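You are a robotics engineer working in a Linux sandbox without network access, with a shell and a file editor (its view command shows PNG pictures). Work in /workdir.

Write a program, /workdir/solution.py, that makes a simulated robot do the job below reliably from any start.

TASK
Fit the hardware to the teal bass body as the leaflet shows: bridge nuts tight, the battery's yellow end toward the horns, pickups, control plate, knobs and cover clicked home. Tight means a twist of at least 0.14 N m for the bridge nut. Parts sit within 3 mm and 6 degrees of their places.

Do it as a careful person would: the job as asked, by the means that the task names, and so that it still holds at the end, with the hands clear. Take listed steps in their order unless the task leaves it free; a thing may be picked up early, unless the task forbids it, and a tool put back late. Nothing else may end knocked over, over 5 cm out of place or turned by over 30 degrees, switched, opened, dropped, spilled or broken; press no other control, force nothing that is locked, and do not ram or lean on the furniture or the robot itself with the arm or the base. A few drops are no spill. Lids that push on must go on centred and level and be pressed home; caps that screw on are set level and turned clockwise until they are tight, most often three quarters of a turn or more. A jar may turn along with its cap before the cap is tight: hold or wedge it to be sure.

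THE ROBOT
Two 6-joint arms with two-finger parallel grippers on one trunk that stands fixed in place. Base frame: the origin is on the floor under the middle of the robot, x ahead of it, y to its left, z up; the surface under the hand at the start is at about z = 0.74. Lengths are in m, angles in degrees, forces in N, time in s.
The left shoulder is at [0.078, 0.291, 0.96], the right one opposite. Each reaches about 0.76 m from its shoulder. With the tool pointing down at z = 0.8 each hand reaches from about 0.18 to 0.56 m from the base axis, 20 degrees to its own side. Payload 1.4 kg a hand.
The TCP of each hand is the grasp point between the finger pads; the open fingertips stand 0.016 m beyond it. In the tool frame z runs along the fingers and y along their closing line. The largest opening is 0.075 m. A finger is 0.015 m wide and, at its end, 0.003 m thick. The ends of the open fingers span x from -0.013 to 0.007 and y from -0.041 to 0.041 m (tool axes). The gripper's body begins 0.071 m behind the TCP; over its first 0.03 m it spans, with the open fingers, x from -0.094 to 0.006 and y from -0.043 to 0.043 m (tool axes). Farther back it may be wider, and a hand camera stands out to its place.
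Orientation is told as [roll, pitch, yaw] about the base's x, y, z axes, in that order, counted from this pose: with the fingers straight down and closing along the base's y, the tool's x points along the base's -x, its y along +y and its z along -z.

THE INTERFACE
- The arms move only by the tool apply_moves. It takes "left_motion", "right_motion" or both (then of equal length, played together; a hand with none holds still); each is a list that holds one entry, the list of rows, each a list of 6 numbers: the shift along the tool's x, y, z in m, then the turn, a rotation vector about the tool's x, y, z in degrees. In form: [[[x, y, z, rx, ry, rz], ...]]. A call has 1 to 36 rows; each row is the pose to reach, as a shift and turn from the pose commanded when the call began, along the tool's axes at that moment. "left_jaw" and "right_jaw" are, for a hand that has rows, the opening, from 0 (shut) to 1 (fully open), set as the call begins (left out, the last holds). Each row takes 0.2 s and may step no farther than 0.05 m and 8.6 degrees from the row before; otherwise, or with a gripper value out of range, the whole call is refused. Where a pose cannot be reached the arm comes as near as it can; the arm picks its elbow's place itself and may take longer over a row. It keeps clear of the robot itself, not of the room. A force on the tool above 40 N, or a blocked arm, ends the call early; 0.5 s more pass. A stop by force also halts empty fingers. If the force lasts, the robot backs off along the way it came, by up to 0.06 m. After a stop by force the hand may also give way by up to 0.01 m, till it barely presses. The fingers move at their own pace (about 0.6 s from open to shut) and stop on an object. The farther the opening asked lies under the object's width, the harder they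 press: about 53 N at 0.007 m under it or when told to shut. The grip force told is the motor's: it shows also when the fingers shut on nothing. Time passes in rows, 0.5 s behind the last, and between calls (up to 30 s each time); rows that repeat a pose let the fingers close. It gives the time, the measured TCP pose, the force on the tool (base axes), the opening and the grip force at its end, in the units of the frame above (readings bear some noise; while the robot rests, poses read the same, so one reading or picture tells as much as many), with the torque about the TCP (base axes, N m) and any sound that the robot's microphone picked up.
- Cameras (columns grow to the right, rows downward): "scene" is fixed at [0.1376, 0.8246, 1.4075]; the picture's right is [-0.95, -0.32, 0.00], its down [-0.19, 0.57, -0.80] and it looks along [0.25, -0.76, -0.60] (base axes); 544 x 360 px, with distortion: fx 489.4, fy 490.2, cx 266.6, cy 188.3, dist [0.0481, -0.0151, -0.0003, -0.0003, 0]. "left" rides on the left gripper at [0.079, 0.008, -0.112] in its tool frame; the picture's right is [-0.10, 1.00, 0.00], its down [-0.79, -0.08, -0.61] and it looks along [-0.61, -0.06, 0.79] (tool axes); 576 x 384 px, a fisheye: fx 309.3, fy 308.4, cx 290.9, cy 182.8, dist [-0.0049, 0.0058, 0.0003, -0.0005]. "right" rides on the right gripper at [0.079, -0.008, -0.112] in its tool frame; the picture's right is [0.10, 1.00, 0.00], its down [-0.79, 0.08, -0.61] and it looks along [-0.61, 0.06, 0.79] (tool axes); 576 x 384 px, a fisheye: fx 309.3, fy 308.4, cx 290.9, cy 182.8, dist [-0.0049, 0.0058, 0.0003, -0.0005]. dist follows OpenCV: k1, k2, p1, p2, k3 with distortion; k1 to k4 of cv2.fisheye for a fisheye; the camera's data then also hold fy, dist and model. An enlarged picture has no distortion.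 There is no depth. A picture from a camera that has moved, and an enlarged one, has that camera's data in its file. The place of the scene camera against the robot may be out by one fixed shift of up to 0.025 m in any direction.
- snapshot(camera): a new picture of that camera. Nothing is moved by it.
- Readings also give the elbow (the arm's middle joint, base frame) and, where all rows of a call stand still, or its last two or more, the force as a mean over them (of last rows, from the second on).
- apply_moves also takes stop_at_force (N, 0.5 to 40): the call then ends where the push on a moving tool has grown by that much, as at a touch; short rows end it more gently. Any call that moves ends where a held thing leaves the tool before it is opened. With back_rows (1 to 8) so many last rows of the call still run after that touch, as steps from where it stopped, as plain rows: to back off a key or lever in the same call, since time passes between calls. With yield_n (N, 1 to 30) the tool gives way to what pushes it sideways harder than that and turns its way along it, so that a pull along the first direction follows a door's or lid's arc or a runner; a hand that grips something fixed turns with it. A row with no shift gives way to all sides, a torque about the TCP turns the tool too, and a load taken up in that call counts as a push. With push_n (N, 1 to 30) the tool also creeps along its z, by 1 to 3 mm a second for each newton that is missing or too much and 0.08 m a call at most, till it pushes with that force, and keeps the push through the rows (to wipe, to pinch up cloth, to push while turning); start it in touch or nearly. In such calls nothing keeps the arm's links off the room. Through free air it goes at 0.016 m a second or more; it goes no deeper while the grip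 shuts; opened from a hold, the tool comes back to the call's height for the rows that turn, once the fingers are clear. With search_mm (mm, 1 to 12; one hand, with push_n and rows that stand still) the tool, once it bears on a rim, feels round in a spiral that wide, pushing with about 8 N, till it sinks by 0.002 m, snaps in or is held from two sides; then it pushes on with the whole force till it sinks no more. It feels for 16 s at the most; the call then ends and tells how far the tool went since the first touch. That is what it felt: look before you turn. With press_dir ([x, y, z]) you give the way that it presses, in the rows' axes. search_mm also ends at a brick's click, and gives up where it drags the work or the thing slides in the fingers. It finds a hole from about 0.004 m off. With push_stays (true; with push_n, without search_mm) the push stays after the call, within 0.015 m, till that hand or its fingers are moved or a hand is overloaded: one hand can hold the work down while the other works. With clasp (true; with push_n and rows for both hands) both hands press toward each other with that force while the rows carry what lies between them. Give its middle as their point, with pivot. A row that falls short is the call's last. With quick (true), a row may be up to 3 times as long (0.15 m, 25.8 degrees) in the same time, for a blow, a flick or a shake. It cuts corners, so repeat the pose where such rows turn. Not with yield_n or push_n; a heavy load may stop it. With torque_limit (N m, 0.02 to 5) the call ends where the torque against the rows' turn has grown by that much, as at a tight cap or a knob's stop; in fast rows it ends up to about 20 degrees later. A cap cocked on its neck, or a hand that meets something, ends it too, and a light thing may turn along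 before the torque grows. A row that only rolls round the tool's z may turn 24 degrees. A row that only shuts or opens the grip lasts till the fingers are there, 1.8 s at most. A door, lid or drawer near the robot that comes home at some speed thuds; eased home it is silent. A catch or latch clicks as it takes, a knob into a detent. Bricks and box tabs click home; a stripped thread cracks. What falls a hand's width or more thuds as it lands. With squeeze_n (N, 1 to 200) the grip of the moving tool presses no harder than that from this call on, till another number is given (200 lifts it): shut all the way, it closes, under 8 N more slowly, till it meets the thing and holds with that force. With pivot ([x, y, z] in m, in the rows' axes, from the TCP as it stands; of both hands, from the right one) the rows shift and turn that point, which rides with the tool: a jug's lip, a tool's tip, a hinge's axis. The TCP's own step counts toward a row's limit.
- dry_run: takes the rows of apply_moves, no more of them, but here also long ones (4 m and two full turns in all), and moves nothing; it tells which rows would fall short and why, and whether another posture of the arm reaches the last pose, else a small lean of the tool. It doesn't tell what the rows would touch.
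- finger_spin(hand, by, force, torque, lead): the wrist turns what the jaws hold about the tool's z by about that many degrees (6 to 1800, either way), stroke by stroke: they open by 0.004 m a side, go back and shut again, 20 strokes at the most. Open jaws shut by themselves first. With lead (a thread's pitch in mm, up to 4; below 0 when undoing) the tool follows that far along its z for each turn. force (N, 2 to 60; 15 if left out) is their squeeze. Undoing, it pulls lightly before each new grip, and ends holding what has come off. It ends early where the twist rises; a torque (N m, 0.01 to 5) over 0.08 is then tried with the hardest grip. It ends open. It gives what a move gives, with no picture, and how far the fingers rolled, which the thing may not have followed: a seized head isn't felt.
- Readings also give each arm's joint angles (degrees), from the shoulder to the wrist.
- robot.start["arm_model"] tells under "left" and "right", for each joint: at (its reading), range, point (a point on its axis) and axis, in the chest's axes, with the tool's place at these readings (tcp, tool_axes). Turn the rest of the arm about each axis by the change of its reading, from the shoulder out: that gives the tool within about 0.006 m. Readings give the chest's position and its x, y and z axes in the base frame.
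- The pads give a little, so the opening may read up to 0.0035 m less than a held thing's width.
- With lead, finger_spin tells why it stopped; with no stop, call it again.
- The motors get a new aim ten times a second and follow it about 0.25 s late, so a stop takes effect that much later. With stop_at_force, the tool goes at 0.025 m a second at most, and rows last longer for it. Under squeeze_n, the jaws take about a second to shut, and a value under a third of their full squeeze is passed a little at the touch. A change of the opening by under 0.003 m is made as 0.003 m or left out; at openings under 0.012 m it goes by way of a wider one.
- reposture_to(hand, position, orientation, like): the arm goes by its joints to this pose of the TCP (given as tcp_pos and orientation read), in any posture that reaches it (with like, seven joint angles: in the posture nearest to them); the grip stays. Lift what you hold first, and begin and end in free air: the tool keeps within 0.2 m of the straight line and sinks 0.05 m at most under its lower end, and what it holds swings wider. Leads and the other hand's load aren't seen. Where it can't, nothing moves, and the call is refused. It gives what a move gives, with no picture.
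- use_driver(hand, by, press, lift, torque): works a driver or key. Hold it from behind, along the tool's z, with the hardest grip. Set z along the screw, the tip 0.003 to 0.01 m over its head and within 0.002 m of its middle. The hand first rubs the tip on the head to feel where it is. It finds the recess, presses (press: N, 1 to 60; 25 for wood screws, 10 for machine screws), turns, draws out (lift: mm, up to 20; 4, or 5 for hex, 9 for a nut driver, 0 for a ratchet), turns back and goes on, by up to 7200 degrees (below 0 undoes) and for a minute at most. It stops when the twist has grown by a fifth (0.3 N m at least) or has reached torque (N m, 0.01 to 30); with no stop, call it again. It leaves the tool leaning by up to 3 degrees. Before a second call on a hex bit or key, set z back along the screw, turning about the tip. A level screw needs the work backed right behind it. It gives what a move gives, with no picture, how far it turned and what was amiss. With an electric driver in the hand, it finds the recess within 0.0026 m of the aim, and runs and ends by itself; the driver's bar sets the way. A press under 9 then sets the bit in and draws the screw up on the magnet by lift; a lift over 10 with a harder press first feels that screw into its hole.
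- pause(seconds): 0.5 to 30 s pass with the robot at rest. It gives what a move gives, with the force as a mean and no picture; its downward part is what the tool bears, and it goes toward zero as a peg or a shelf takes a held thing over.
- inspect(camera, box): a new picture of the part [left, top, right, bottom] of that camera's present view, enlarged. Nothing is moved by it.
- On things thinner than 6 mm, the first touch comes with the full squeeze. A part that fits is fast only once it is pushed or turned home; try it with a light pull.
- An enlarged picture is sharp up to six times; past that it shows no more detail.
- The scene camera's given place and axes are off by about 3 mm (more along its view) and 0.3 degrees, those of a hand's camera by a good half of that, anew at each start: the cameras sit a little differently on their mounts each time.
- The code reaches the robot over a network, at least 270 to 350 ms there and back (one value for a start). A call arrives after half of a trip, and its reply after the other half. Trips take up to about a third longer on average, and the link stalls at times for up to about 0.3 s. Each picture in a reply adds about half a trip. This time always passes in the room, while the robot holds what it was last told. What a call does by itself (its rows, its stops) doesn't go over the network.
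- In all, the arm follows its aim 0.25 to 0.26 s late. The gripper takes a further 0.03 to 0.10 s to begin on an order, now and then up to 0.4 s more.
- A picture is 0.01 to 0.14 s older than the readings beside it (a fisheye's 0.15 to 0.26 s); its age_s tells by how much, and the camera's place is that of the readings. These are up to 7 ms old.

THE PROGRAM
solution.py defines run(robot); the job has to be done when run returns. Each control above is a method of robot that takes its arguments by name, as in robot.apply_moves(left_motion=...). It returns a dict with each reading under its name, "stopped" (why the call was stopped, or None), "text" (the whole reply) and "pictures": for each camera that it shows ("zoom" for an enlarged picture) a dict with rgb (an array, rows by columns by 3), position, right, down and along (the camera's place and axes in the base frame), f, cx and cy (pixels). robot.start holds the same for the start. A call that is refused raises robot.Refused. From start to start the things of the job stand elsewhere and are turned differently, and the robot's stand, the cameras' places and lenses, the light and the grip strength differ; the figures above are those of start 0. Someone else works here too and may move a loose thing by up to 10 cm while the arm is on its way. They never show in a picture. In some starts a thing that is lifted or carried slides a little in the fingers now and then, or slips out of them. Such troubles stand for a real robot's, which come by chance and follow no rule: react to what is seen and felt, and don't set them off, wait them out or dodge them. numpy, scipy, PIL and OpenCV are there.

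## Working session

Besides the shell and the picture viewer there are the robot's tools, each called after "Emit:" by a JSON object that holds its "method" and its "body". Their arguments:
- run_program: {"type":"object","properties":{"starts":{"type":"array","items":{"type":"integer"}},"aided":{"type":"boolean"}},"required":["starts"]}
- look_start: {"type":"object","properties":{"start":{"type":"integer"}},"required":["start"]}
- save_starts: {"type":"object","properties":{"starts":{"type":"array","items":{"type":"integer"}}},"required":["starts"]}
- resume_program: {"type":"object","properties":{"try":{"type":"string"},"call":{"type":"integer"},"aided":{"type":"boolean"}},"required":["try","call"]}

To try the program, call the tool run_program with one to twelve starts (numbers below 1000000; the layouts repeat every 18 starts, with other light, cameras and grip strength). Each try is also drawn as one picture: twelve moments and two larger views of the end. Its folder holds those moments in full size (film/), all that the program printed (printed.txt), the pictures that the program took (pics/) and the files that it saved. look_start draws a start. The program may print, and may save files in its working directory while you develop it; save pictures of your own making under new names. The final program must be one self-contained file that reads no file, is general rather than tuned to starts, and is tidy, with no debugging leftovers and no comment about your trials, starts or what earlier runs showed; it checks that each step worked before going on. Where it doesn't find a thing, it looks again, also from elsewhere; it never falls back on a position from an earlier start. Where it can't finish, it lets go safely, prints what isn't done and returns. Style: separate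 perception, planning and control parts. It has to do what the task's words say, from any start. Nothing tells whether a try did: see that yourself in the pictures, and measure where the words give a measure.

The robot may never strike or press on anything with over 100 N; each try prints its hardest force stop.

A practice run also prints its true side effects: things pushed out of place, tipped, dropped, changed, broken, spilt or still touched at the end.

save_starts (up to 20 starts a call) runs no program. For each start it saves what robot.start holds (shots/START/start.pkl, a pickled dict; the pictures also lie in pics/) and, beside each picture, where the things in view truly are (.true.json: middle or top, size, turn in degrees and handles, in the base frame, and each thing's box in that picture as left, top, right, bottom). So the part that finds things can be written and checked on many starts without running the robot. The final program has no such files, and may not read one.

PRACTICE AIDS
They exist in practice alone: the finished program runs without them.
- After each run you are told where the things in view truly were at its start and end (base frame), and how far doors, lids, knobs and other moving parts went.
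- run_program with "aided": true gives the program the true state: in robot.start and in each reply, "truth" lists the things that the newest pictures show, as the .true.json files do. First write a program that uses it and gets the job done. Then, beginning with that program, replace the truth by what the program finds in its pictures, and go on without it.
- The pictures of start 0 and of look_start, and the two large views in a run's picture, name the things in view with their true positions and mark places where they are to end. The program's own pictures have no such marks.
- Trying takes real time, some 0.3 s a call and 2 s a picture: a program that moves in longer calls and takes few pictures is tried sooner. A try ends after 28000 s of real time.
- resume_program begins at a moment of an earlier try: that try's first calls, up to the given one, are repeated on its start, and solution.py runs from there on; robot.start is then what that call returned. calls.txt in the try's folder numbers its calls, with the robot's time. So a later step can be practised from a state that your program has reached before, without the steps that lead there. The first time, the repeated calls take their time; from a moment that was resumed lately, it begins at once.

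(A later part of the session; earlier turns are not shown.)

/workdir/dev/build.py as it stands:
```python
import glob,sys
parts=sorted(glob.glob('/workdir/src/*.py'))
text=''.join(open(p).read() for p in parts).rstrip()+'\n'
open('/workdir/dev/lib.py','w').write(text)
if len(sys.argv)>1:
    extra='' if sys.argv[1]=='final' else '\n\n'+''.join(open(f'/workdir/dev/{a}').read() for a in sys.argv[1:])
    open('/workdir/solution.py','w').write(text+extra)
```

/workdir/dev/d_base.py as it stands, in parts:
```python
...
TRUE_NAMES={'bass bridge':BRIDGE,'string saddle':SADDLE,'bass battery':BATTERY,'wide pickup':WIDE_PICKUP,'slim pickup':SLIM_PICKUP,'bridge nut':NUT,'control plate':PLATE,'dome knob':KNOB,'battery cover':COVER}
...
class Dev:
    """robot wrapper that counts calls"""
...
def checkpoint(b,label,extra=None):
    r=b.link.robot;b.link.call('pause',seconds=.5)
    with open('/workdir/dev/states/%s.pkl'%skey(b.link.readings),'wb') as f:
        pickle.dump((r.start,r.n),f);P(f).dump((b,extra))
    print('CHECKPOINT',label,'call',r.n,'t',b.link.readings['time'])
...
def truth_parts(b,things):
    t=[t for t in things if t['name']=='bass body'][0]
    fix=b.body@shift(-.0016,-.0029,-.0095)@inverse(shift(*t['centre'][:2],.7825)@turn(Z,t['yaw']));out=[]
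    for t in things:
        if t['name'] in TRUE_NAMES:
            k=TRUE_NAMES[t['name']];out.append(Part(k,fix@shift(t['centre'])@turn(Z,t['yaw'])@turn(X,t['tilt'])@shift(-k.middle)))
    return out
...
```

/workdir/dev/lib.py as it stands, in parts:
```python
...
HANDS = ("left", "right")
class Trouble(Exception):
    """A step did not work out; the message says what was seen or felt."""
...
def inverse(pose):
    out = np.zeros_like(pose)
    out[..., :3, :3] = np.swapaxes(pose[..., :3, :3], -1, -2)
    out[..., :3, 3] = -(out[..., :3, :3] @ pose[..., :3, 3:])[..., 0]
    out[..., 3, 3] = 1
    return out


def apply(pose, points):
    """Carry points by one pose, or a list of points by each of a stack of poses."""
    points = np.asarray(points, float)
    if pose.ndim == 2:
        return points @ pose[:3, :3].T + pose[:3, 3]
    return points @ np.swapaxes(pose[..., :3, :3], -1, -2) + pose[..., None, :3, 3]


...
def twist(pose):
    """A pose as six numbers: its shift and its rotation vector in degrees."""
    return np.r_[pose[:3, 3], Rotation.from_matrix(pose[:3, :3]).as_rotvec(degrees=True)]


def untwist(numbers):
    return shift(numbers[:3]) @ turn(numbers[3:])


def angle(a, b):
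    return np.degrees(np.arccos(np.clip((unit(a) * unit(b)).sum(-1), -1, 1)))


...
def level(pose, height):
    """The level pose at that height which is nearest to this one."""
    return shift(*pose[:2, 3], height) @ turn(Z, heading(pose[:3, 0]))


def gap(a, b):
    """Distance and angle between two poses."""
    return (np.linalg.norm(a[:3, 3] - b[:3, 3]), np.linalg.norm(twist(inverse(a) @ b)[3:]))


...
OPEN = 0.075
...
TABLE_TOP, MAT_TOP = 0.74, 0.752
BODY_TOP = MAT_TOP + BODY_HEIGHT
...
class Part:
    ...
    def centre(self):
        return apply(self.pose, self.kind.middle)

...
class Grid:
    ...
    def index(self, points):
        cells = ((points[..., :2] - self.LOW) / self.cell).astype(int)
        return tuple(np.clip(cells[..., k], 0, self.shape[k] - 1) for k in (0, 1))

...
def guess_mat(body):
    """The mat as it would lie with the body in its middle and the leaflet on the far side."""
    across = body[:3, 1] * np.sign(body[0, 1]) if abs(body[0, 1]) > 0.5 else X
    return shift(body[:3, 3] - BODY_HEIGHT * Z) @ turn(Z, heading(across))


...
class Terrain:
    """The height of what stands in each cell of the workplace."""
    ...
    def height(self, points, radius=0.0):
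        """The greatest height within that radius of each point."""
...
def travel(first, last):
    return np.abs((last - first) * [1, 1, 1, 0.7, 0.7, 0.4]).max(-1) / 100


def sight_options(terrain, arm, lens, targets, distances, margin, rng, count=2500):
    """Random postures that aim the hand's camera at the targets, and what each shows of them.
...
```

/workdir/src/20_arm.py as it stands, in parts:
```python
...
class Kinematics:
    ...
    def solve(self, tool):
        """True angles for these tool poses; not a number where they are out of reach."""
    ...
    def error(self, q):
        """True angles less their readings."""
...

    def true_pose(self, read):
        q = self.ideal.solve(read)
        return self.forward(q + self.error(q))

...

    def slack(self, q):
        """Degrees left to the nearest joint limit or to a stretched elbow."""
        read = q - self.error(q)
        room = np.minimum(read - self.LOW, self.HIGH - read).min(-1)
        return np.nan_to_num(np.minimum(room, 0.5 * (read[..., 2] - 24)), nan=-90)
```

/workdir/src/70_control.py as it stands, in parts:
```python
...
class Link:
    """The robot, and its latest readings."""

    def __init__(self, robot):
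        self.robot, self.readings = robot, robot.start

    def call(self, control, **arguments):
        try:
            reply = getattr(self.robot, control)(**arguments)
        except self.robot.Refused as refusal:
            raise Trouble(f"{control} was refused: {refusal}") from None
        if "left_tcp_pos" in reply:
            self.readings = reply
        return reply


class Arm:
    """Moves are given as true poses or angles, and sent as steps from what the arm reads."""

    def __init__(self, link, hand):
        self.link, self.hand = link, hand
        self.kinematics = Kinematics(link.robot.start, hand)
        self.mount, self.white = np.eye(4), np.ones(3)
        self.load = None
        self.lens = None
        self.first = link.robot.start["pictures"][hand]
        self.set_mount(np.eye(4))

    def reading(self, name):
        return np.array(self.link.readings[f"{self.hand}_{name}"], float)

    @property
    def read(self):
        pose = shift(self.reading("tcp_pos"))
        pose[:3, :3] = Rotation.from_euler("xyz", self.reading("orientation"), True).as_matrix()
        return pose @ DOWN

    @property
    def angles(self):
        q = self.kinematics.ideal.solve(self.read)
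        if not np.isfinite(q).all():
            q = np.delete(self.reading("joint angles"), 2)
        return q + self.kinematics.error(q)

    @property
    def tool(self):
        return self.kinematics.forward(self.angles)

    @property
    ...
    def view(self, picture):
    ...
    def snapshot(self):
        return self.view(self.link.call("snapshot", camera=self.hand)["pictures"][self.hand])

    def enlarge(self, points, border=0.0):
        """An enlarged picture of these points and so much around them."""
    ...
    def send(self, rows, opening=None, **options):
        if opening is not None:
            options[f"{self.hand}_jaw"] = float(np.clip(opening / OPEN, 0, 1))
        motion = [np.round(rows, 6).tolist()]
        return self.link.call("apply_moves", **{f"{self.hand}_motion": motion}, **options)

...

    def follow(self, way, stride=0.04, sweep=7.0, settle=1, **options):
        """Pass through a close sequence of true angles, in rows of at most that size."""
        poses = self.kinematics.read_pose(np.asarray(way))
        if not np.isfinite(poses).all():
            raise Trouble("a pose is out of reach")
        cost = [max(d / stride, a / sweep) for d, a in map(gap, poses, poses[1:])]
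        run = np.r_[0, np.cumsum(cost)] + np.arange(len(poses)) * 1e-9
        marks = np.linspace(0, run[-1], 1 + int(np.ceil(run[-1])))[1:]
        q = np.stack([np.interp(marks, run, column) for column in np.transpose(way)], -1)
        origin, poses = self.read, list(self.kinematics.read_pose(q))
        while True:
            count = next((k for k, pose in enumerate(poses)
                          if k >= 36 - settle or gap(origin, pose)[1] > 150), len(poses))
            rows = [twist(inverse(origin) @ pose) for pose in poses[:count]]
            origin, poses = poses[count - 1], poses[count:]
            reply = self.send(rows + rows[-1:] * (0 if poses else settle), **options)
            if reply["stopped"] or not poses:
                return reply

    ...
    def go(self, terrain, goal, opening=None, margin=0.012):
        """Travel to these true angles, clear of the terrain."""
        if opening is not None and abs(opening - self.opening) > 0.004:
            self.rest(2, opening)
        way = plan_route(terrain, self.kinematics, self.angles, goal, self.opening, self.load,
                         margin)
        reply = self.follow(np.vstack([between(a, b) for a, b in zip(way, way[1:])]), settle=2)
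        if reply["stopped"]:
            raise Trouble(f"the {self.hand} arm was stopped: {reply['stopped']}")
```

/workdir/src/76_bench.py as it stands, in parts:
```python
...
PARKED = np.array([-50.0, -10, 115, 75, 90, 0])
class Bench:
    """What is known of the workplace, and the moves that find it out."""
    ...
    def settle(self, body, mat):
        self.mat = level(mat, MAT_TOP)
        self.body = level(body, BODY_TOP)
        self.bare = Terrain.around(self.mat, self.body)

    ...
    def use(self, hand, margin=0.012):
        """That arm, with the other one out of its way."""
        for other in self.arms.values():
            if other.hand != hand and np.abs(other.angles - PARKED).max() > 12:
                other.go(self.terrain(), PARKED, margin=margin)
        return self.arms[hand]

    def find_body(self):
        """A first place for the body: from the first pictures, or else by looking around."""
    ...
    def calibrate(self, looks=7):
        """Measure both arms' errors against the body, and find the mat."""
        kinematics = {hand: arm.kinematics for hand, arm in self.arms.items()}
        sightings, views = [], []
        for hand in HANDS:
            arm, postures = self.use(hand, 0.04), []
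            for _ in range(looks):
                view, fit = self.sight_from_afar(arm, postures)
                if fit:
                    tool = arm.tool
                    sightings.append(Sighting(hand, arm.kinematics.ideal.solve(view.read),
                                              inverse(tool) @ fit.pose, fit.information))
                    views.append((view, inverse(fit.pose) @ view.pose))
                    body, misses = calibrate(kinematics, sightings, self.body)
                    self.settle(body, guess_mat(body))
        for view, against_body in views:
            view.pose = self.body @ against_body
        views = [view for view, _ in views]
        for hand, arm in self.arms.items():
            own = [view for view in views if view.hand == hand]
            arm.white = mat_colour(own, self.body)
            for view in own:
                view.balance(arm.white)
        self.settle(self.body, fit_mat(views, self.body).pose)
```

```bash
cd /workdir && python3 - <<'EOF'
p='src/20_arm.py';s=open(p).read()
a=s.index('    def true_pose');b=s.index('    def slack')
s=s[:a]+'''    def reading(self, q):
        """What the joints read at these true angles."""
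        return q - self.error(q - self.error(q))

'''+s[b:]
open(p,'w').write(s)
p='src/70_control.py';s=open(p).read()
s=s.replace('''    """The robot, and its latest readings."""

    def __init__(self, robot):
        self.robot, self.readings = robot, robot.start
''','''    """The robot, its latest readings and the snaps that it has heard."""

    def __init__(self, robot):
        self.robot, self.readings, self.snaps = robot, robot.start, 0
''').replace('''            self.readings = reply
        return reply
''','''            self.readings = reply
        self.snaps += any(line.startswith("heard") and ("snap" in line or "click" in line)
                          for line in reply["text"].splitlines())
        return reply
''')
s=s.replace('''    """Moves are given as true poses or angles, and sent as steps from what the arm reads."""

''','''    """Moves are given as true poses or angles. The soft joints trail their command by a lead."""

    PLAY = np.array([0.18, 0.42, 0.12, 0.2, 0.28, 0.18])

''').replace('''        self.load = None
        self.lens = None
''','''        self.lead = np.zeros(6)
        self.load = self.lens = None
''').replace('''    @property
    def angles(self):
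        q = self.kinematics.ideal.solve(self.read)
        if not np.isfinite(q).all():
            q = np.delete(self.reading("joint angles"), 2)
        return q + self.kinematics.error(q)
''','''    @property
    def joints(self):
        q, told = self.kinematics.ideal.solve(self.read), np.delete(self.reading("joint angles"), 2)
        return q if np.abs(q - told).max() < 1 else told

    @property
    def angles(self):
        q = self.joints
        return q + self.kinematics.error(q)
''')
a=s.index('    def follow');b=s.index('    def go(')
s=s[:a]+'''    def commands(self, way):
        """Joint commands for a sequence of true angles, each leading by the joints' friction."""
        reads = np.vstack([self.joints, self.kinematics.reading(np.asarray(way))])
        if not np.isfinite(reads).all():
            raise Trouble("a pose is out of reach")
        leads = [np.clip(self.lead, -self.PLAY, self.PLAY)]
        for step in np.diff(reads, axis=0):
            edge = np.sign(step) * self.PLAY
            leads.append(edge + (leads[-1] - edge) * np.exp(-np.abs(step) / 0.2))
        return np.vstack([reads[0] + self.lead, (reads + leads)[1:]])

    def follow(self, way, stride=0.04, sweep=7.5, settle=2, bearing=False, **options):
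        """Pass through a close sequence of true angles, in rows of at most that size.

        Unless the tool is bearing on something, what it falls short is put down to the arm's sag.
        """
        commands, forward = self.commands(way), self.kinematics.ideal.forward
        poses = forward(commands)
        cost = [max(d / stride, a / sweep, 1e-9) for d, a in map(gap, poses, poses[1:])]
        run = np.r_[0, np.cumsum(cost)]
        marks = np.linspace(0, run[-1], 1 + int(np.ceil(run[-1])))[1:]
        origin, poses = poses[0], list(forward(np.stack(
            [np.interp(marks, run, column) for column in commands.T], -1)))
        while True:
            count = next((k for k, pose in enumerate(poses)
                          if k >= 36 - settle or gap(origin, pose)[1] > 150), len(poses))
            rows = [twist(inverse(origin) @ pose) for pose in poses[:count]]
            origin, poses = poses[count - 1], poses[count:]
            reply = self.send(rows + rows[-1:] * (0 if poses else settle), **options)
            if reply["stopped"] or not poses:
                break
        self.lead = (commands[-1] - self.joints) * (not reply["stopped"])
        if not bearing:
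            self.lead = np.clip(self.lead, -self.PLAY, self.PLAY)
        return reply

    def glide(self, *targets, stride=0.015, **options):
        """Move the tool straight from one of these poses to the next."""
        poses = []
        for start, target in zip((self.tool,) + targets, targets):
            move = twist(inverse(start) @ target)
            count = 2 + int(max(np.linalg.norm(move[:3]) / 0.01, np.linalg.norm(move[3:]) / 3))
            poses += [start @ untwist(share * move) for share in np.linspace(0, 1, count)[1:]]
        return self.follow(self.kinematics.solve(np.array(poses)), stride, **options)

    def settle_at(self, target, within=0.0007, tries=5):
        """Correct the pose until the readings tell that the tool is there."""
        for count in range(tries):
            tool = self.tool
            miss = (target - tool)[:3, 3] * [1, 1, 0.5]
            if np.linalg.norm(miss) < within and gap(tool, target)[1] < 0.8:
                break
            share = 1.0 if count == 0 else 0.8
            self.glide(tool @ untwist(share * twist(inverse(tool) @ target)))

'''+s[b:]
s=s.replace("zip(way, way[1:])]), settle=2)","zip(way, way[1:])]))")
open(p,'w').write(s)

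p='src/76_bench.py';s=open(p).read()
s=s.replace("arm.kinematics.ideal.solve(view.read),\n                                              inverse(tool)","arm.joints,\n                                              inverse(tool)")
s=s.rstrip()+'''

    def floor(self):
        """Points of the mat and the table where a part can lie within an arm's reach."""
        places = np.stack(np.mgrid[-0.21:0.36:0.02, -0.52:0.521:0.02, 0:1], -1).reshape(-1, 3)
        points = apply(self.mat, places)
        points[:, 2] = self.bare.height(points) + 0.008
        reach = [np.linalg.norm((points - arm.kinematics.base)[:, :2], axis=1)
                 for arm in self.arms.values()]
        return points[(self.bare.height(points, 0.006) < MAT_TOP + 0.003)
                      & (np.min(reach, 0) < 0.68)]

    def survey(self, points):
        """Views that show these points from near and from above, as far as that can be."""
        terrain, unseen = self.terrain(), np.ones(len(points), bool)
        high = Terrain(np.maximum(terrain.heights, BODY_TOP))
        for hand in sorted(HANDS, key=lambda hand: -travel(self.arms[hand].angles, PARKED)):
            side = self.arms[hand].kinematics.side
            for _ in range(8):
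                todo = np.flatnonzero(unseen & (side * points[:, 1] > -0.03))
                if len(todo) < 3:
                    break
                arm = self.arms[hand]
                q, shown, ray = sight_options(terrain, arm.kinematics, arm.lens, points[todo],
                                              (0.22, 0.32), 0.05, self.rng)
                shown &= (np.linalg.norm(ray, axis=2) < 0.4) & (angle(ray, Z) < 50)
                if not len(q) or shown.sum(1).max() < 3:
                    break
                best = np.argmax(shown.sum(1) * (1 - 0.1 * travel(arm.angles, q)))
                self.use(hand).go(high, q[best], OPEN, 0.004)
                unseen[todo[shown[best]]] = False
                yield arm.snapshot()
'''
open(p,'w').write(s)
EOF
cat > dev/d_survey.py <<'EOF'
def run(robot):
    b=Bench(Dev(robot));t0=time.time()
    body=level(b.find_body(),BODY_TOP);b.settle(body,guess_mat(body));b.calibrate()
    def strip(v): return {k:x for k,x in vars(v).items() if k not in('cache','blockers')}
    log=dict(body=b.body,mat=b.mat,survey=[],close=[])
    truth={}
    def note():
        tr=b.link.robot.truth or []
        for t in (tr['things'] if isinstance(tr,dict) else tr): truth[(t['name'],tuple(np.round(t['centre'],2)))]=t
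    for v in b.survey(b.floor()): log['survey'].append(strip(v));note()
    checkpoint(b,'surveyed')
    things=list(truth.values());log['truth']=things;T=b.bare;hi=Terrain(np.maximum(T.heights,.79))
    parts=truth_parts(b,things);ts=[t for t in things if t['name'] in TRUE_NAMES]
    for p,t in sorted(zip(parts,ts),key=lambda x:x[0].centre[1]):
        c=p.centre;arm=b.arms['left' if c[1]>0 else 'right'];S=max(t['size'])
        tg=c+np.array([(i,j,.004) for i in(-1,0,1) for j in(-1,0,1)])*[S/3,S/3,1]
        q,shown,ray=sight_options(T,arm.kinematics,arm.lens,tg,(.19,.25),.035,b.rng);vs=[]
        for n in range(2):
            if not len(q): print('noview',t['name']);break
            sc=shown.mean(1)*5-.3*travel(arm.angles,q)-abs(angle(ray[:,4],Z)-28)/30
            if n: sc=sc+np.minimum(angle(ray[:,4],first),50)/25
            k=np.argmax(sc);first=ray[k,4]
            try: b.use(arm.hand).go(hi,q[k],OPEN,.004)
            except Trouble as e: print(e);continue
            vs.append(strip(arm.enlarge(c[None],S/2+.02)))
        log['close'].append((vs,t,c))
    print(len(log['survey']),len(parts),'t',time.time()-t0,time.process_time())
    pickle.dump(log,open('log.pkl','wb'))
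EOF
python3 dev/build.py d_base.py d_survey.py; grep -n "true_pose\|read_pose" src/* dev/util.py | head
```

```text
dev/util.py:35:def read_pose(r,h):
dev/util.py:71:    v=View(pic);A=read_pose(r,h);C=mount@inverse(A)@v.pose
dev/util.py:73:    v.pose=(kin.true_pose(A) if kin else A)@C
```

Emit:
{"method": "run_program", "body": {"starts": [2,7], "aided": true}}

```text
start 2: the program ran to its end; ended at 305 s after 137 calls; force stops 0; side effects: none; picture: runs/029_start2/film.png
truly, at the start (base frame, m): bass body middle [0.343, -0.024, 0.782], turned -90.0 degrees; bass bridge middle [0.278, 0.248, 0.757], turned -90.0 degrees; string saddle middle [0.268, 0.354, 0.762], turned -127.0 degrees; string saddle middle [0.213, 0.311, 0.762], turned 152.0 degrees; string saddle middle [0.487, 0.278, 0.762], turned 148.0 degrees; string saddle middle [0.471, 0.206, 0.762], turned -103.0 degrees; bass battery middle [0.478, -0.28, 0.765], turned -90.0 degrees; wide pickup middle [0.215, -0.303, 0.768], turned 130.0 degrees; slim pickup middle [0.263, -0.37, 0.768], turned -90.0 degrees; bridge nut middle [0.363, 0.38, 0.751], turned -169.0 degrees; bridge nut middle [0.179, 0.356, 0.751], turned -172.0 degrees; control plate middle [0.387, -0.272, 0.766], turned 174.0 degrees; dome knob middle [0.539, -0.311, 0.761], turned -174.0 degrees; dome knob middle [0.287, -0.471, 0.749], turned 175.0 degrees; dome knob middle [0.47, -0.367, 0.761], turned 39.0 degrees; battery cover middle [0.552, -0.424, 0.754], turned 177.0 degrees
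truly, at the end (base frame, m): bass body middle [0.343, -0.024, 0.782], turned -90.0 degrees; bass bridge middle [0.278, 0.248, 0.757], turned -90.0 degrees; string saddle middle [0.268, 0.354, 0.762], turned -127.0 degrees; string saddle middle [0.213, 0.311, 0.762], turned 152.0 degrees; string saddle middle [0.487, 0.278, 0.762], turned 148.0 degrees; string saddle middle [0.471, 0.206, 0.762], turned -103.0 degrees; bass battery middle [0.478, -0.28, 0.765], turned -90.0 degrees; wide pickup middle [0.215, -0.303, 0.768], turned 130.0 degrees; slim pickup middle [0.263, -0.37, 0.768], turned -90.0 degrees; bridge nut middle [0.363, 0.38, 0.751], turned -169.0 degrees; bridge nut middle [0.179, 0.356, 0.751], turned -172.0 degrees; control plate middle [0.387, -0.272, 0.766], turned 174.0 degrees; dome knob middle [0.539, -0.311, 0.761], turned -174.0 degrees; dome knob middle [0.287, -0.471, 0.749], turned 175.0 degrees; dome knob middle [0.47, -0.367, 0.761], turned 39.0 degrees; battery cover middle [0.552, -0.424, 0.754], turned 177.0 degrees
CHECKPOINT surveyed call 72 t 175.0
12 15 t 123.18634557723999 16.479604879

start 7: the program ran to its end; ended at 316 s after 139 calls; force stops 0; side effects: none; picture: runs/029_start7/film.png
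truly, at the start (base frame, m): bass body middle [0.343, -0.024, 0.782], turned -90.0 degrees; bass bridge middle [0.389, 0.278, 0.757], turned -6.0 degrees; string saddle middle [0.168, 0.158, 0.747], turned 90.0 degrees; string saddle middle [0.535, 0.273, 0.762], turned -147.0 degrees; string saddle middle [0.224, 0.387, 0.748], turned 48.0 degrees; string saddle middle [0.443, 0.245, 0.762], turned -90.0 degrees; bass battery middle [0.495, -0.303, 0.765], turned 43.0 degrees; wide pickup middle [0.263, -0.29, 0.768], turned -90.0 degrees; slim pickup middle [0.291, -0.366, 0.762], turned -24.0 degrees; bridge nut middle [0.444, 0.375, 0.751], turned -172.0 degrees; bridge nut middle [0.492, 0.301, 0.759], turned 168.0 degrees; control plate middle [0.36, -0.33, 0.77], turned -90.0 degrees; dome knob middle [0.548, -0.281, 0.761], turned 51.0 degrees; dome knob middle [0.561, -0.372, 0.761], turned 74.0 degrees; dome knob middle [0.402, -0.4, 0.761], turned -123.0 degrees; battery cover middle [0.502, -0.417, 0.758], turned 123.0 degrees
truly, at the end (base frame, m): bass body middle [0.343, -0.024, 0.782], turned -90.0 degrees; bass bridge middle [0.389, 0.278, 0.757], turned -6.0 degrees; string saddle middle [0.168, 0.158, 0.747], turned 90.0 degrees; string saddle middle [0.535, 0.273, 0.762], turned -147.0 degrees; string saddle middle [0.224, 0.387, 0.748], turned 48.0 degrees; string saddle middle [0.443, 0.245, 0.762], turned -90.0 degrees; bass battery middle [0.495, -0.303, 0.765], turned 43.0 degrees; wide pickup middle [0.263, -0.29, 0.768], turned -90.0 degrees; slim pickup middle [0.291, -0.366, 0.762], turned -24.0 degrees; bridge nut middle [0.444, 0.375, 0.751], turned -172.0 degrees; bridge nut middle [0.492, 0.301, 0.759], turned 168.0 degrees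; control plate middle [0.36, -0.33, 0.77], turned -90.0 degrees; dome knob middle [0.548, -0.281, 0.761], turned 51.0 degrees; dome knob middle [0.561, -0.372, 0.761], turned 74.0 degrees; dome knob middle [0.402, -0.4, 0.761], turned -123.0 degrees; battery cover middle [0.502, -0.417, 0.758], turned 123.0 degrees
CHECKPOINT surveyed call 76 t 193.8
11 15 t 127.85185027122498 15.736362147
```

```bash
cd /workdir && ls && wc -l src/* dev/*
```

```text
dev
pics
runs
shots
solution.py
src
start0
     26 src/00_head.py
     97 src/10_geometry.py
     84 src/20_arm.py
    189 src/30_shapes.py
     78 src/40_models.py
    125 src/44_parts.py
    216 src/50_views.py
    190 src/54_body.py
    191 src/60_terrain.py
    119 src/64_grasps.py
    171 src/70_control.py
    132 src/76_bench.py
      0 dev/__pycache__
     71 dev/ba1.py
     29 dev/ba2.py
     21 dev/ba3.py
     28 dev/ba4.py
      7 dev/build.py
     14 dev/ca.py
     54 dev/ca2.py
     52 dev/cam.py
      8 dev/cu.py
     70 dev/d_base.py
     28 dev/d_survey.py
     59 dev/d_x1.py
     30 dev/d_x2.py
      6 dev/d_x3.py
    105 dev/d_xlib.py
     38 dev/edge.py
     10 dev/fg.py
     50 dev/fg2.py
      3 dev/g1.py
     52 dev/kin.py
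   1618 dev/lib.py
     13 dev/mo.py
      7 dev/mo2.py
     14 dev/mont.py
     15 dev/nf.py
      9 dev/off.py
     23 dev/pf.py
     54 dev/pm.py
      0 dev/states
     11 dev/t1.py
     12 dev/t2.py
     20 dev/t3.py
     12 dev/t4.py
     83 dev/util.py
   4244 totalwc: dev/__pycache__: Is a directory
wc: dev/states: Is a directory
```

```bash
cd /workdir && cat src/00_head.py src/10_geometry.py src/20_arm.py src/30_shapes.py
```

```text
"""Fit the hardware to the teal bass body, in the order of the leaflet.

The file has these parts: geometry, models (arm, hand, body, hardware), perception, planning,
control and the job itself. Lengths are in m and angles in degrees unless a name says otherwise;
the drawings of the models are in mm.
"""
from copy import copy
from dataclasses import dataclass, field
from functools import cache, cached_property
from itertools import product

import cv2
import numpy as np
from scipy.interpolate import CubicSpline
from scipy.optimize import least_squares
from scipy.spatial import ConvexHull
from scipy.spatial.transform import Rotation

MM = 0.001
HANDS = ("left", "right")


class Trouble(Exception):
    """A step did not work out; the message says what was seen or felt."""


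# ======================================================================================
# Geometry
# ======================================================================================

X, Y, Z = np.eye(3)


def unit(v):
    v = np.asarray(v, float)
    return v / np.maximum(np.linalg.norm(v, axis=-1, keepdims=True), 1e-12)


def shift(x, y=None, z=None):
    """A translation, or a stack of them, as 4 x 4 matrices."""
    p = np.asarray(x, float) if y is None else np.stack(np.broadcast_arrays(x, y, z), -1)
    out = np.tile(np.eye(4), p.shape[:-1] + (1, 1))
    out[..., :3, 3] = p
    return out


def turn(axis, degrees=1.0):
    """A rotation by the vector axis * degrees, or a stack of them, as 4 x 4 matrices."""
    v = np.asarray(axis, float) * np.radians(np.asarray(degrees, float))[..., None]
    out = np.tile(np.eye(4), v.shape[:-1] + (1, 1))
    if v.size:
        matrices = Rotation.from_rotvec(v.reshape(-1, 3)).as_matrix()
        out[..., :3, :3] = matrices.reshape(v.shape[:-1] + (3, 3))
    return out


def frame(x, y, z, origin=(0, 0, 0)):
    out = shift(origin)
    out[:3, :3] = np.array([x, y, z], float).T
    return out


def inverse(pose):
    out = np.zeros_like(pose)
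    out[..., :3, :3] = np.swapaxes(pose[..., :3, :3], -1, -2)
    out[..., :3, 3] = -(out[..., :3, :3] @ pose[..., :3, 3:])[..., 0]
    out[..., 3, 3] = 1
    return out


def apply(pose, points):
    """Carry points by one pose, or a list of points by each of a stack of poses."""
    points = np.asarray(points, float)
    if pose.ndim == 2:
        return points @ pose[:3, :3].T + pose[:3, 3]
    return points @ np.swapaxes(pose[..., :3, :3], -1, -2) + pose[..., None, :3, 3]


def spin(pose):
    """The rotation of a pose alone."""
    out = pose.copy()
    out[..., :3, 3] = 0
    return out


def twist(pose):
    """A pose as six numbers: its shift and its rotation vector in degrees."""
    return np.r_[pose[:3, 3], Rotation.from_matrix(pose[:3, :3]).as_rotvec(degrees=True)]


def untwist(numbers):
    return shift(numbers[:3]) @ turn(numbers[3:])


def angle(a, b):
    return np.degrees(np.arccos(np.clip((unit(a) * unit(b)).sum(-1), -1, 1)))


def swing(a, b):
    """The shortest rotation that takes direction a to direction b."""
    axis = np.cross(a, b)
    if np.linalg.norm(axis) < 1e-9:
        axis = np.cross(a, X if abs(unit(a)[0]) < 0.9 else Y)
    return turn(unit(axis), angle(a, b))


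def heading(v):
    return np.degrees(np.arctan2(v[..., 1], v[..., 0]))


def level(pose, height):
    """The level pose at that height which is nearest to this one."""
    return shift(*pose[:2, 3], height) @ turn(Z, heading(pose[:3, 0]))


def gap(a, b):
    """Distance and angle between two poses."""
    return (np.linalg.norm(a[:3, 3] - b[:3, 3]), np.linalg.norm(twist(inverse(a) @ b)[3:]))


DOWN = np.diag([-1.0, 1.0, -1.0, 1.0])


# ======================================================================================
# Models: the arm
# ======================================================================================

class Kinematics:
    """One arm. It truly stands off its readings: in its foot, its joints and its hand."""

    LOW = np.array([-148.0, -88, 2, -88, 2, -118])
    HIGH = np.array([173.0, 118, 175, 88, 178, 118])
    HUB, UPPER, FORE, KINK, WRIST, PALM, CRANK = 0.02, 0.264, 0.245, 0.06, 0.074, 0.1663, 0.044
    # How large its errors may be (mm, degrees): the joints' offsets and sag, foot and hand.
    SPREAD = np.r_[[1.5] * 3, [3.0] * 3, [0.7] * 3, 10, 10, 4, 0.5, 0.5, [1.0] * 3, [0.25] * 3]

    def __init__(self, start, hand):
        self.side = 1 if hand == "left" else -1
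        points = np.array(start["arm_model"][hand]["point"])
        self.base = np.array([points[0, 0], points[0, 1], points[1, 2]]) + start["chest position"]
        self.set_errors(np.zeros(len(self.SPREAD)))
        self.ideal = copy(self)

    def set_errors(self, errors):
        self.errors = errors
        self.offset, self.sag, foot, lean, slip, skew = np.split(errors, [6, 9, 12, 14, 17])
        self.foot = shift(self.base + foot * MM) @ turn(np.r_[lean, 0])
        self.hand = shift(slip * MM) @ turn(skew)

    def links(self, q):
        """Frames of the elbow, the two wrist joints and the tool at these true angles."""
        q, s = np.moveaxis(np.asarray(q, float), -1, 0), self.side
        elbow = (self.foot @ turn(Z, -s * q[0]) @ shift(self.HUB, 0, 0) @ turn(Y, q[1])
                 @ shift(0, 0, self.UPPER) @ turn(Y, q[2]))
        wrist = elbow @ shift(-self.KINK, 0, self.FORE) @ turn(Y, q[3])
        palm = wrist @ shift(0, 0, self.WRIST) @ turn(X, -s * (q[4] - 90))
        tool = palm @ turn(Z, -s * q[5]) @ shift(self.CRANK, 0, self.PALM) @ self.hand
        return elbow, wrist, palm, tool

    def forward(self, q):
        return self.links(q)[-1]

    def solve(self, tool):
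        """True angles for these tool poses; not a number where they are out of reach."""
        tool = inverse(self.foot) @ tool @ inverse(self.hand)
        x, z = tool[..., :3, 0], tool[..., :3, 2]
        pivot = tool[..., :3, 3] - self.CRANK * x - self.PALM * z
        azimuth = np.arctan2(pivot[..., 1], pivot[..., 0])
        out = np.stack([np.cos(azimuth), np.sin(azimuth), 0 * azimuth], -1)
        across = np.cross(Z, out)
        pitch = np.arctan2((z * out).sum(-1), z[..., 2]) % (2 * np.pi)
        a = (pivot * out).sum(-1) - self.HUB - self.WRIST * np.sin(pitch)
        b = pivot[..., 2] - self.WRIST * np.cos(pitch)
        fore = np.hypot(self.FORE, self.KINK)
        cosine = (a * a + b * b - self.UPPER ** 2 - fore ** 2) / (2 * self.UPPER * fore)
        bend = np.arccos(np.where(np.abs(cosine) < 1, cosine, np.nan))
        shoulder = np.arctan2(a, b) - np.arctan2(fore * np.sin(bend),
                                                 self.UPPER + fore * np.cos(bend))
        elbow = bend + np.arctan2(self.KINK, self.FORE)
        yaw = np.arcsin(np.clip((z * across).sum(-1), -1, 1))
        zero = out * np.cos(pitch)[..., None] - Z * np.sin(pitch)[..., None]
        roll = np.arctan2((x * np.cross(z, zero)).sum(-1), (x * zero).sum(-1))
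        s = self.side
        return np.degrees(np.stack([-s * azimuth, shoulder, elbow, pitch - shoulder - elbow,
                                    np.pi / 2 + s * yaw, -s * roll], -1))

    def error(self, q):
        """True angles less their readings."""
        q = np.radians(np.asarray(q, float))
        wrist = 0.12 * np.sin(q[..., 1:4].sum(-1))
        elbow = wrist + 0.48 * np.sin(q[..., 1] + q[..., 2] - np.arctan2(self.KINK, self.FORE))
        shoulder = elbow + 0.85 * np.sin(q[..., 1])
        out = np.zeros(q.shape) + self.offset
        out[..., 1:4] += self.sag * np.stack([shoulder, elbow, wrist], -1)
        return out

    def reading(self, q):
        """What the joints read at these true angles."""
        return q - self.error(q - self.error(q))

    def slack(self, q):
        """Degrees left to the nearest joint limit or to a stretched elbow."""
        read = q - self.error(q)
        room = np.minimum(read - self.LOW, self.HIGH - read).min(-1)
        return np.nan_to_num(np.minimum(room, 0.5 * (read[..., 2] - 24)), nan=-90)


# ======================================================================================
# Models: shapes made of convex solids, with the edges that a camera can see of them
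# ======================================================================================

# How the colour changes from a material to what usually lies beside it (red, green, blue).
CONTRAST = {"black": (1, 1, 1), "brass": (-1, -0.4, 1.4), "yellow": (-1, -0.4, 1.4),
            "blue": (1, 0.5, -1.2), "cream": (-1, -1, -0.5), "teal": (1, -0.5, -0.3),
            "spot": (-1, -1, -1), "grey": (1, 0.3, -0.7),
            "chrome": (0, 0, 0), "steel": (0, 0, 0), "any": (0, 0, 0)}


def rounded(length, width, radius=0.0, x=0.0, y=0.0):
    """Corners of a rectangle, counterclockwise, with rounded corners."""
    arc = np.radians(np.linspace(0, 90, 5 if radius else 1))
    points = [np.c_[x + sx * (length / 2 - radius) + radius * np.cos(arc + k * np.pi / 2),
                    y + sy * (width / 2 - radius) + radius * np.sin(arc + k * np.pi / 2)]
              for k, (sx, sy) in enumerate([(1, 1), (-1, 1), (-1, -1), (1, -1)])]
    return np.vstack(points)


def circle(diameter, x=0.0, y=0.0, sides=24):
    t = np.arange(sides) * 2 * np.pi / sides
    radius = diameter / (1 + np.cos(np.pi / sides))
    return np.c_[x + radius * np.cos(t), y + radius * np.sin(t)]


def layers(outline, *heights):
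    return np.vstack([np.c_[outline, np.full(len(outline), z)] for z in heights])


def brick(length, width, low, high, radius=0.0, x=0.0, y=0.0):
    """Core of a box whose edges are all rounded by that radius."""
    outline = rounded(length - 2 * radius, width - 2 * radius, 0, x, y)
    return layers(outline, low + radius, high - radius)


class Solid:
    """The convex hull of some points (mm), grown by a radius."""

    def __init__(self, points, material="any", radius=0.0):
        hull = ConvexHull(np.asarray(points, float) * MM)
        self.material, self.radius = material, radius * MM
        self.corners = hull.points[hull.vertices]
        self.facets = hull.points[hull.simplices]
        self.normals = hull.equations[:, :3]
        self.planes = np.unique(hull.equations.round(7), axis=0) - [0, 0, 0, self.radius]
        self.creases = []
        for i, others in enumerate(hull.neighbors):
            for k, j in enumerate(others):
                if j > i and angle(self.normals[i], self.normals[j]) > 1:
                    a, b = hull.points[np.delete(hull.simplices[i], k)]
                    self.creases.append((a, b, self.normals[i], self.normals[j]))

    def depth(self, points):
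        """How far the points lie inside (below zero: about how far outside)."""
        return -(points @ self.planes[:, :3].T + self.planes[:, 3]).max(-1)

    def hides(self, eye, points, margin=0.0):
        rate = (points - eye) @ self.planes[:, :3].T
        start = self.planes[:, :3] @ eye + self.planes[:, 3] - margin
        when = -start / np.where(np.abs(rate) < 1e-12, 1e-12, rate)
        enter = np.where(rate < 0, when, 0).max(-1)
        return enter < np.where(rate < 0, 1, np.minimum(when, 1)).min(-1)


@dataclass
class Mark:
    """A line drawn on a face (mm), counterclockwise round its material, seen from outside."""
    points: np.ndarray
    material: str = "any"
    weight: float = 1.0
    normal: tuple = (0, 0, 1)
    closed: bool = True
    fillet: float = 0.0


@dataclass
class Edges:
    points: np.ndarray
    along: np.ndarray
    outward: np.ndarray
    weight: np.ndarray
    contrast: np.ndarray

    def __getitem__(self, keep):
        return Edges(*(column[keep] for column in vars(self).values()))


class Shape:
    """Solids and marks, sampled along their edges and over their faces."""

    def __init__(self, solids, marks=(), step=2.0, creases=0.5):
        self.solids, self.step = list(solids), step * MM
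        rows = []
        for owner, solid in enumerate(self.solids):
            for a, b, first, second in solid.creases:
                sharp = creases if angle(first, second) > 50 else 0.0
                rows += self._sample(a, b, first, second, solid.radius, 1.0, sharp, owner,
                                     solid.material)
        for mark in marks:
            points, normal = mark.points * MM, np.array(mark.normal, float)
            count = len(points) - (not mark.closed)
            for a, b in zip(points[:count], np.roll(points, -1, 0)):
                rows += self._sample(a, b, normal, unit(np.cross(b - a, normal)),
                                     mark.fillet * MM, mark.weight, 0.0, -1, mark.material)
        columns = [np.array(column) for column in zip(*rows)]
        point, _, first, second, radius, _, _, owners, _ = columns
        materials = np.array([solid.material for solid in self.solids] + [""])[owners]
        keep = np.ones(len(rows), bool)
        for owner, solid in enumerate(self.solids):
            one, other = (solid.depth(point + a * (radius[:, None] + 0.2 * MM) - b * 0.2 * MM) > 0
                          for a, b in ((first, second), (second, first)))
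            buried = np.where(materials == solid.material, one | other, one & other)
            keep &= ~buried | np.isin(owners, (owner, -1))
        (self.point, self.along, self.first, self.second, self.radius, self.weight, self.sharp,
         self.owner, self.contrast) = (column[keep] for column in columns)
        if self.solids:
            self._sample_faces()

    def _sample(self, a, b, first, second, radius, weight, sharp, owner, material):
        length = np.linalg.norm(b - a)
        count = max(1, round(length / self.step))
        share = weight * length / count / self.step
        return [(a + (b - a) * (k + 0.5) / count, unit(b - a), first, second, radius, share,
                 sharp, owner, unit(CONTRAST[material])) for k in range(count)]

    def _sample_faces(self, count=240):
        facets = np.vstack([solid.facets for solid in self.solids])
        normals = np.vstack([solid.normals for solid in self.solids])
        owners = np.concatenate([[k] * len(s.facets) for k, s in enumerate(self.solids)])
        area = np.linalg.norm(np.cross(facets[:, 1] - facets[:, 0], facets[:, 2] - facets[:, 0]),
                              axis=1)
        pick = np.searchsorted(np.cumsum(area) / area.sum(), (np.arange(count) + 0.5) / count)
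        mix = np.random.default_rng(0).dirichlet([1.5] * 3, count)
        radius = np.array([solid.radius for solid in self.solids])[owners[pick], None]
        points = (facets[pick] * mix[..., None]).sum(1) + radius * normals[pick]
        free = np.max([s.depth(points + 0.2 * MM * normals[pick]) for s in self.solids], 0) < 0
        self.skin, self.skin_normal = points[free], normals[pick][free]
        self.skin_owner = owners[pick][free]
        self.hull = np.vstack([solid.corners + solid.radius * 0.85 * np.sign(
            solid.corners - solid.corners.mean(0)) for solid in self.solids])
        self.reach = np.linalg.norm(self.hull, axis=1).max()

    def depth(self, points):
        return np.max([solid.depth(points) for solid in self.solids], 0)

    def hides(self, eye, points, margin=0.0):
        hidden = np.zeros(len(points), bool)
        for solid in self.solids:
            hidden |= solid.hides(eye, points, margin)
        return hidden

    def _unhidden(self, eye, points, owner):
        seen = np.ones(len(points), bool)
        for k, solid in enumerate(self.solids):
            others = owner != k
            if others.any():
                seen[others] &= ~solid.hides(eye, points[others], -0.15 * MM)
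        return seen

    def edges(self, eye):
        """The outlines, creases and marks that show from this point of the shape's frame."""
        sight = unit(eye - self.point)
        a, b = (self.first * sight).sum(1), (self.second * sight).sum(1)
        mark = self.owner < 0
        rim = np.where(mark, (self.radius > 0) & (a > 0.1) & (b < 0.05), a * b < 0)
        flat = mark & (self.radius == 0) & (a > 0.15)
        crease = ~mark & (a > 0.12) & (b > 0.12) & (self.sharp > 0)
        keep = np.flatnonzero(rim | flat | crease)
        middle = unit(self.first[keep] + self.second[keep])
        side = unit(np.cross(self.along[keep], sight[keep]))
        side *= np.sign((side * middle).sum(1, keepdims=True))
        crease, flat = crease[keep], flat[keep]
        outward = np.where(crease[:, None], middle, side)
        points = self.point[keep] + self.radius[keep, None] * outward
        edges = Edges(points, self.along[keep],
                      np.where(flat[:, None], self.second[keep], outward),
                      self.weight[keep] * np.where(crease, self.sharp[keep], 1.0),
                      self.contrast[keep] * ~crease[:, None])
        return edges[self._unhidden(eye, points, self.owner[keep])]

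    def faces(self, eye):
        """Points of the faces that show from there, and the solid that each lies on."""
        facing = (unit(eye - self.skin) * self.skin_normal).sum(1) > 0.2
        points, owner = self.skin[facing], self.skin_owner[facing]
        seen = self._unhidden(eye, points, owner)
        return points[seen], owner[seen]
```

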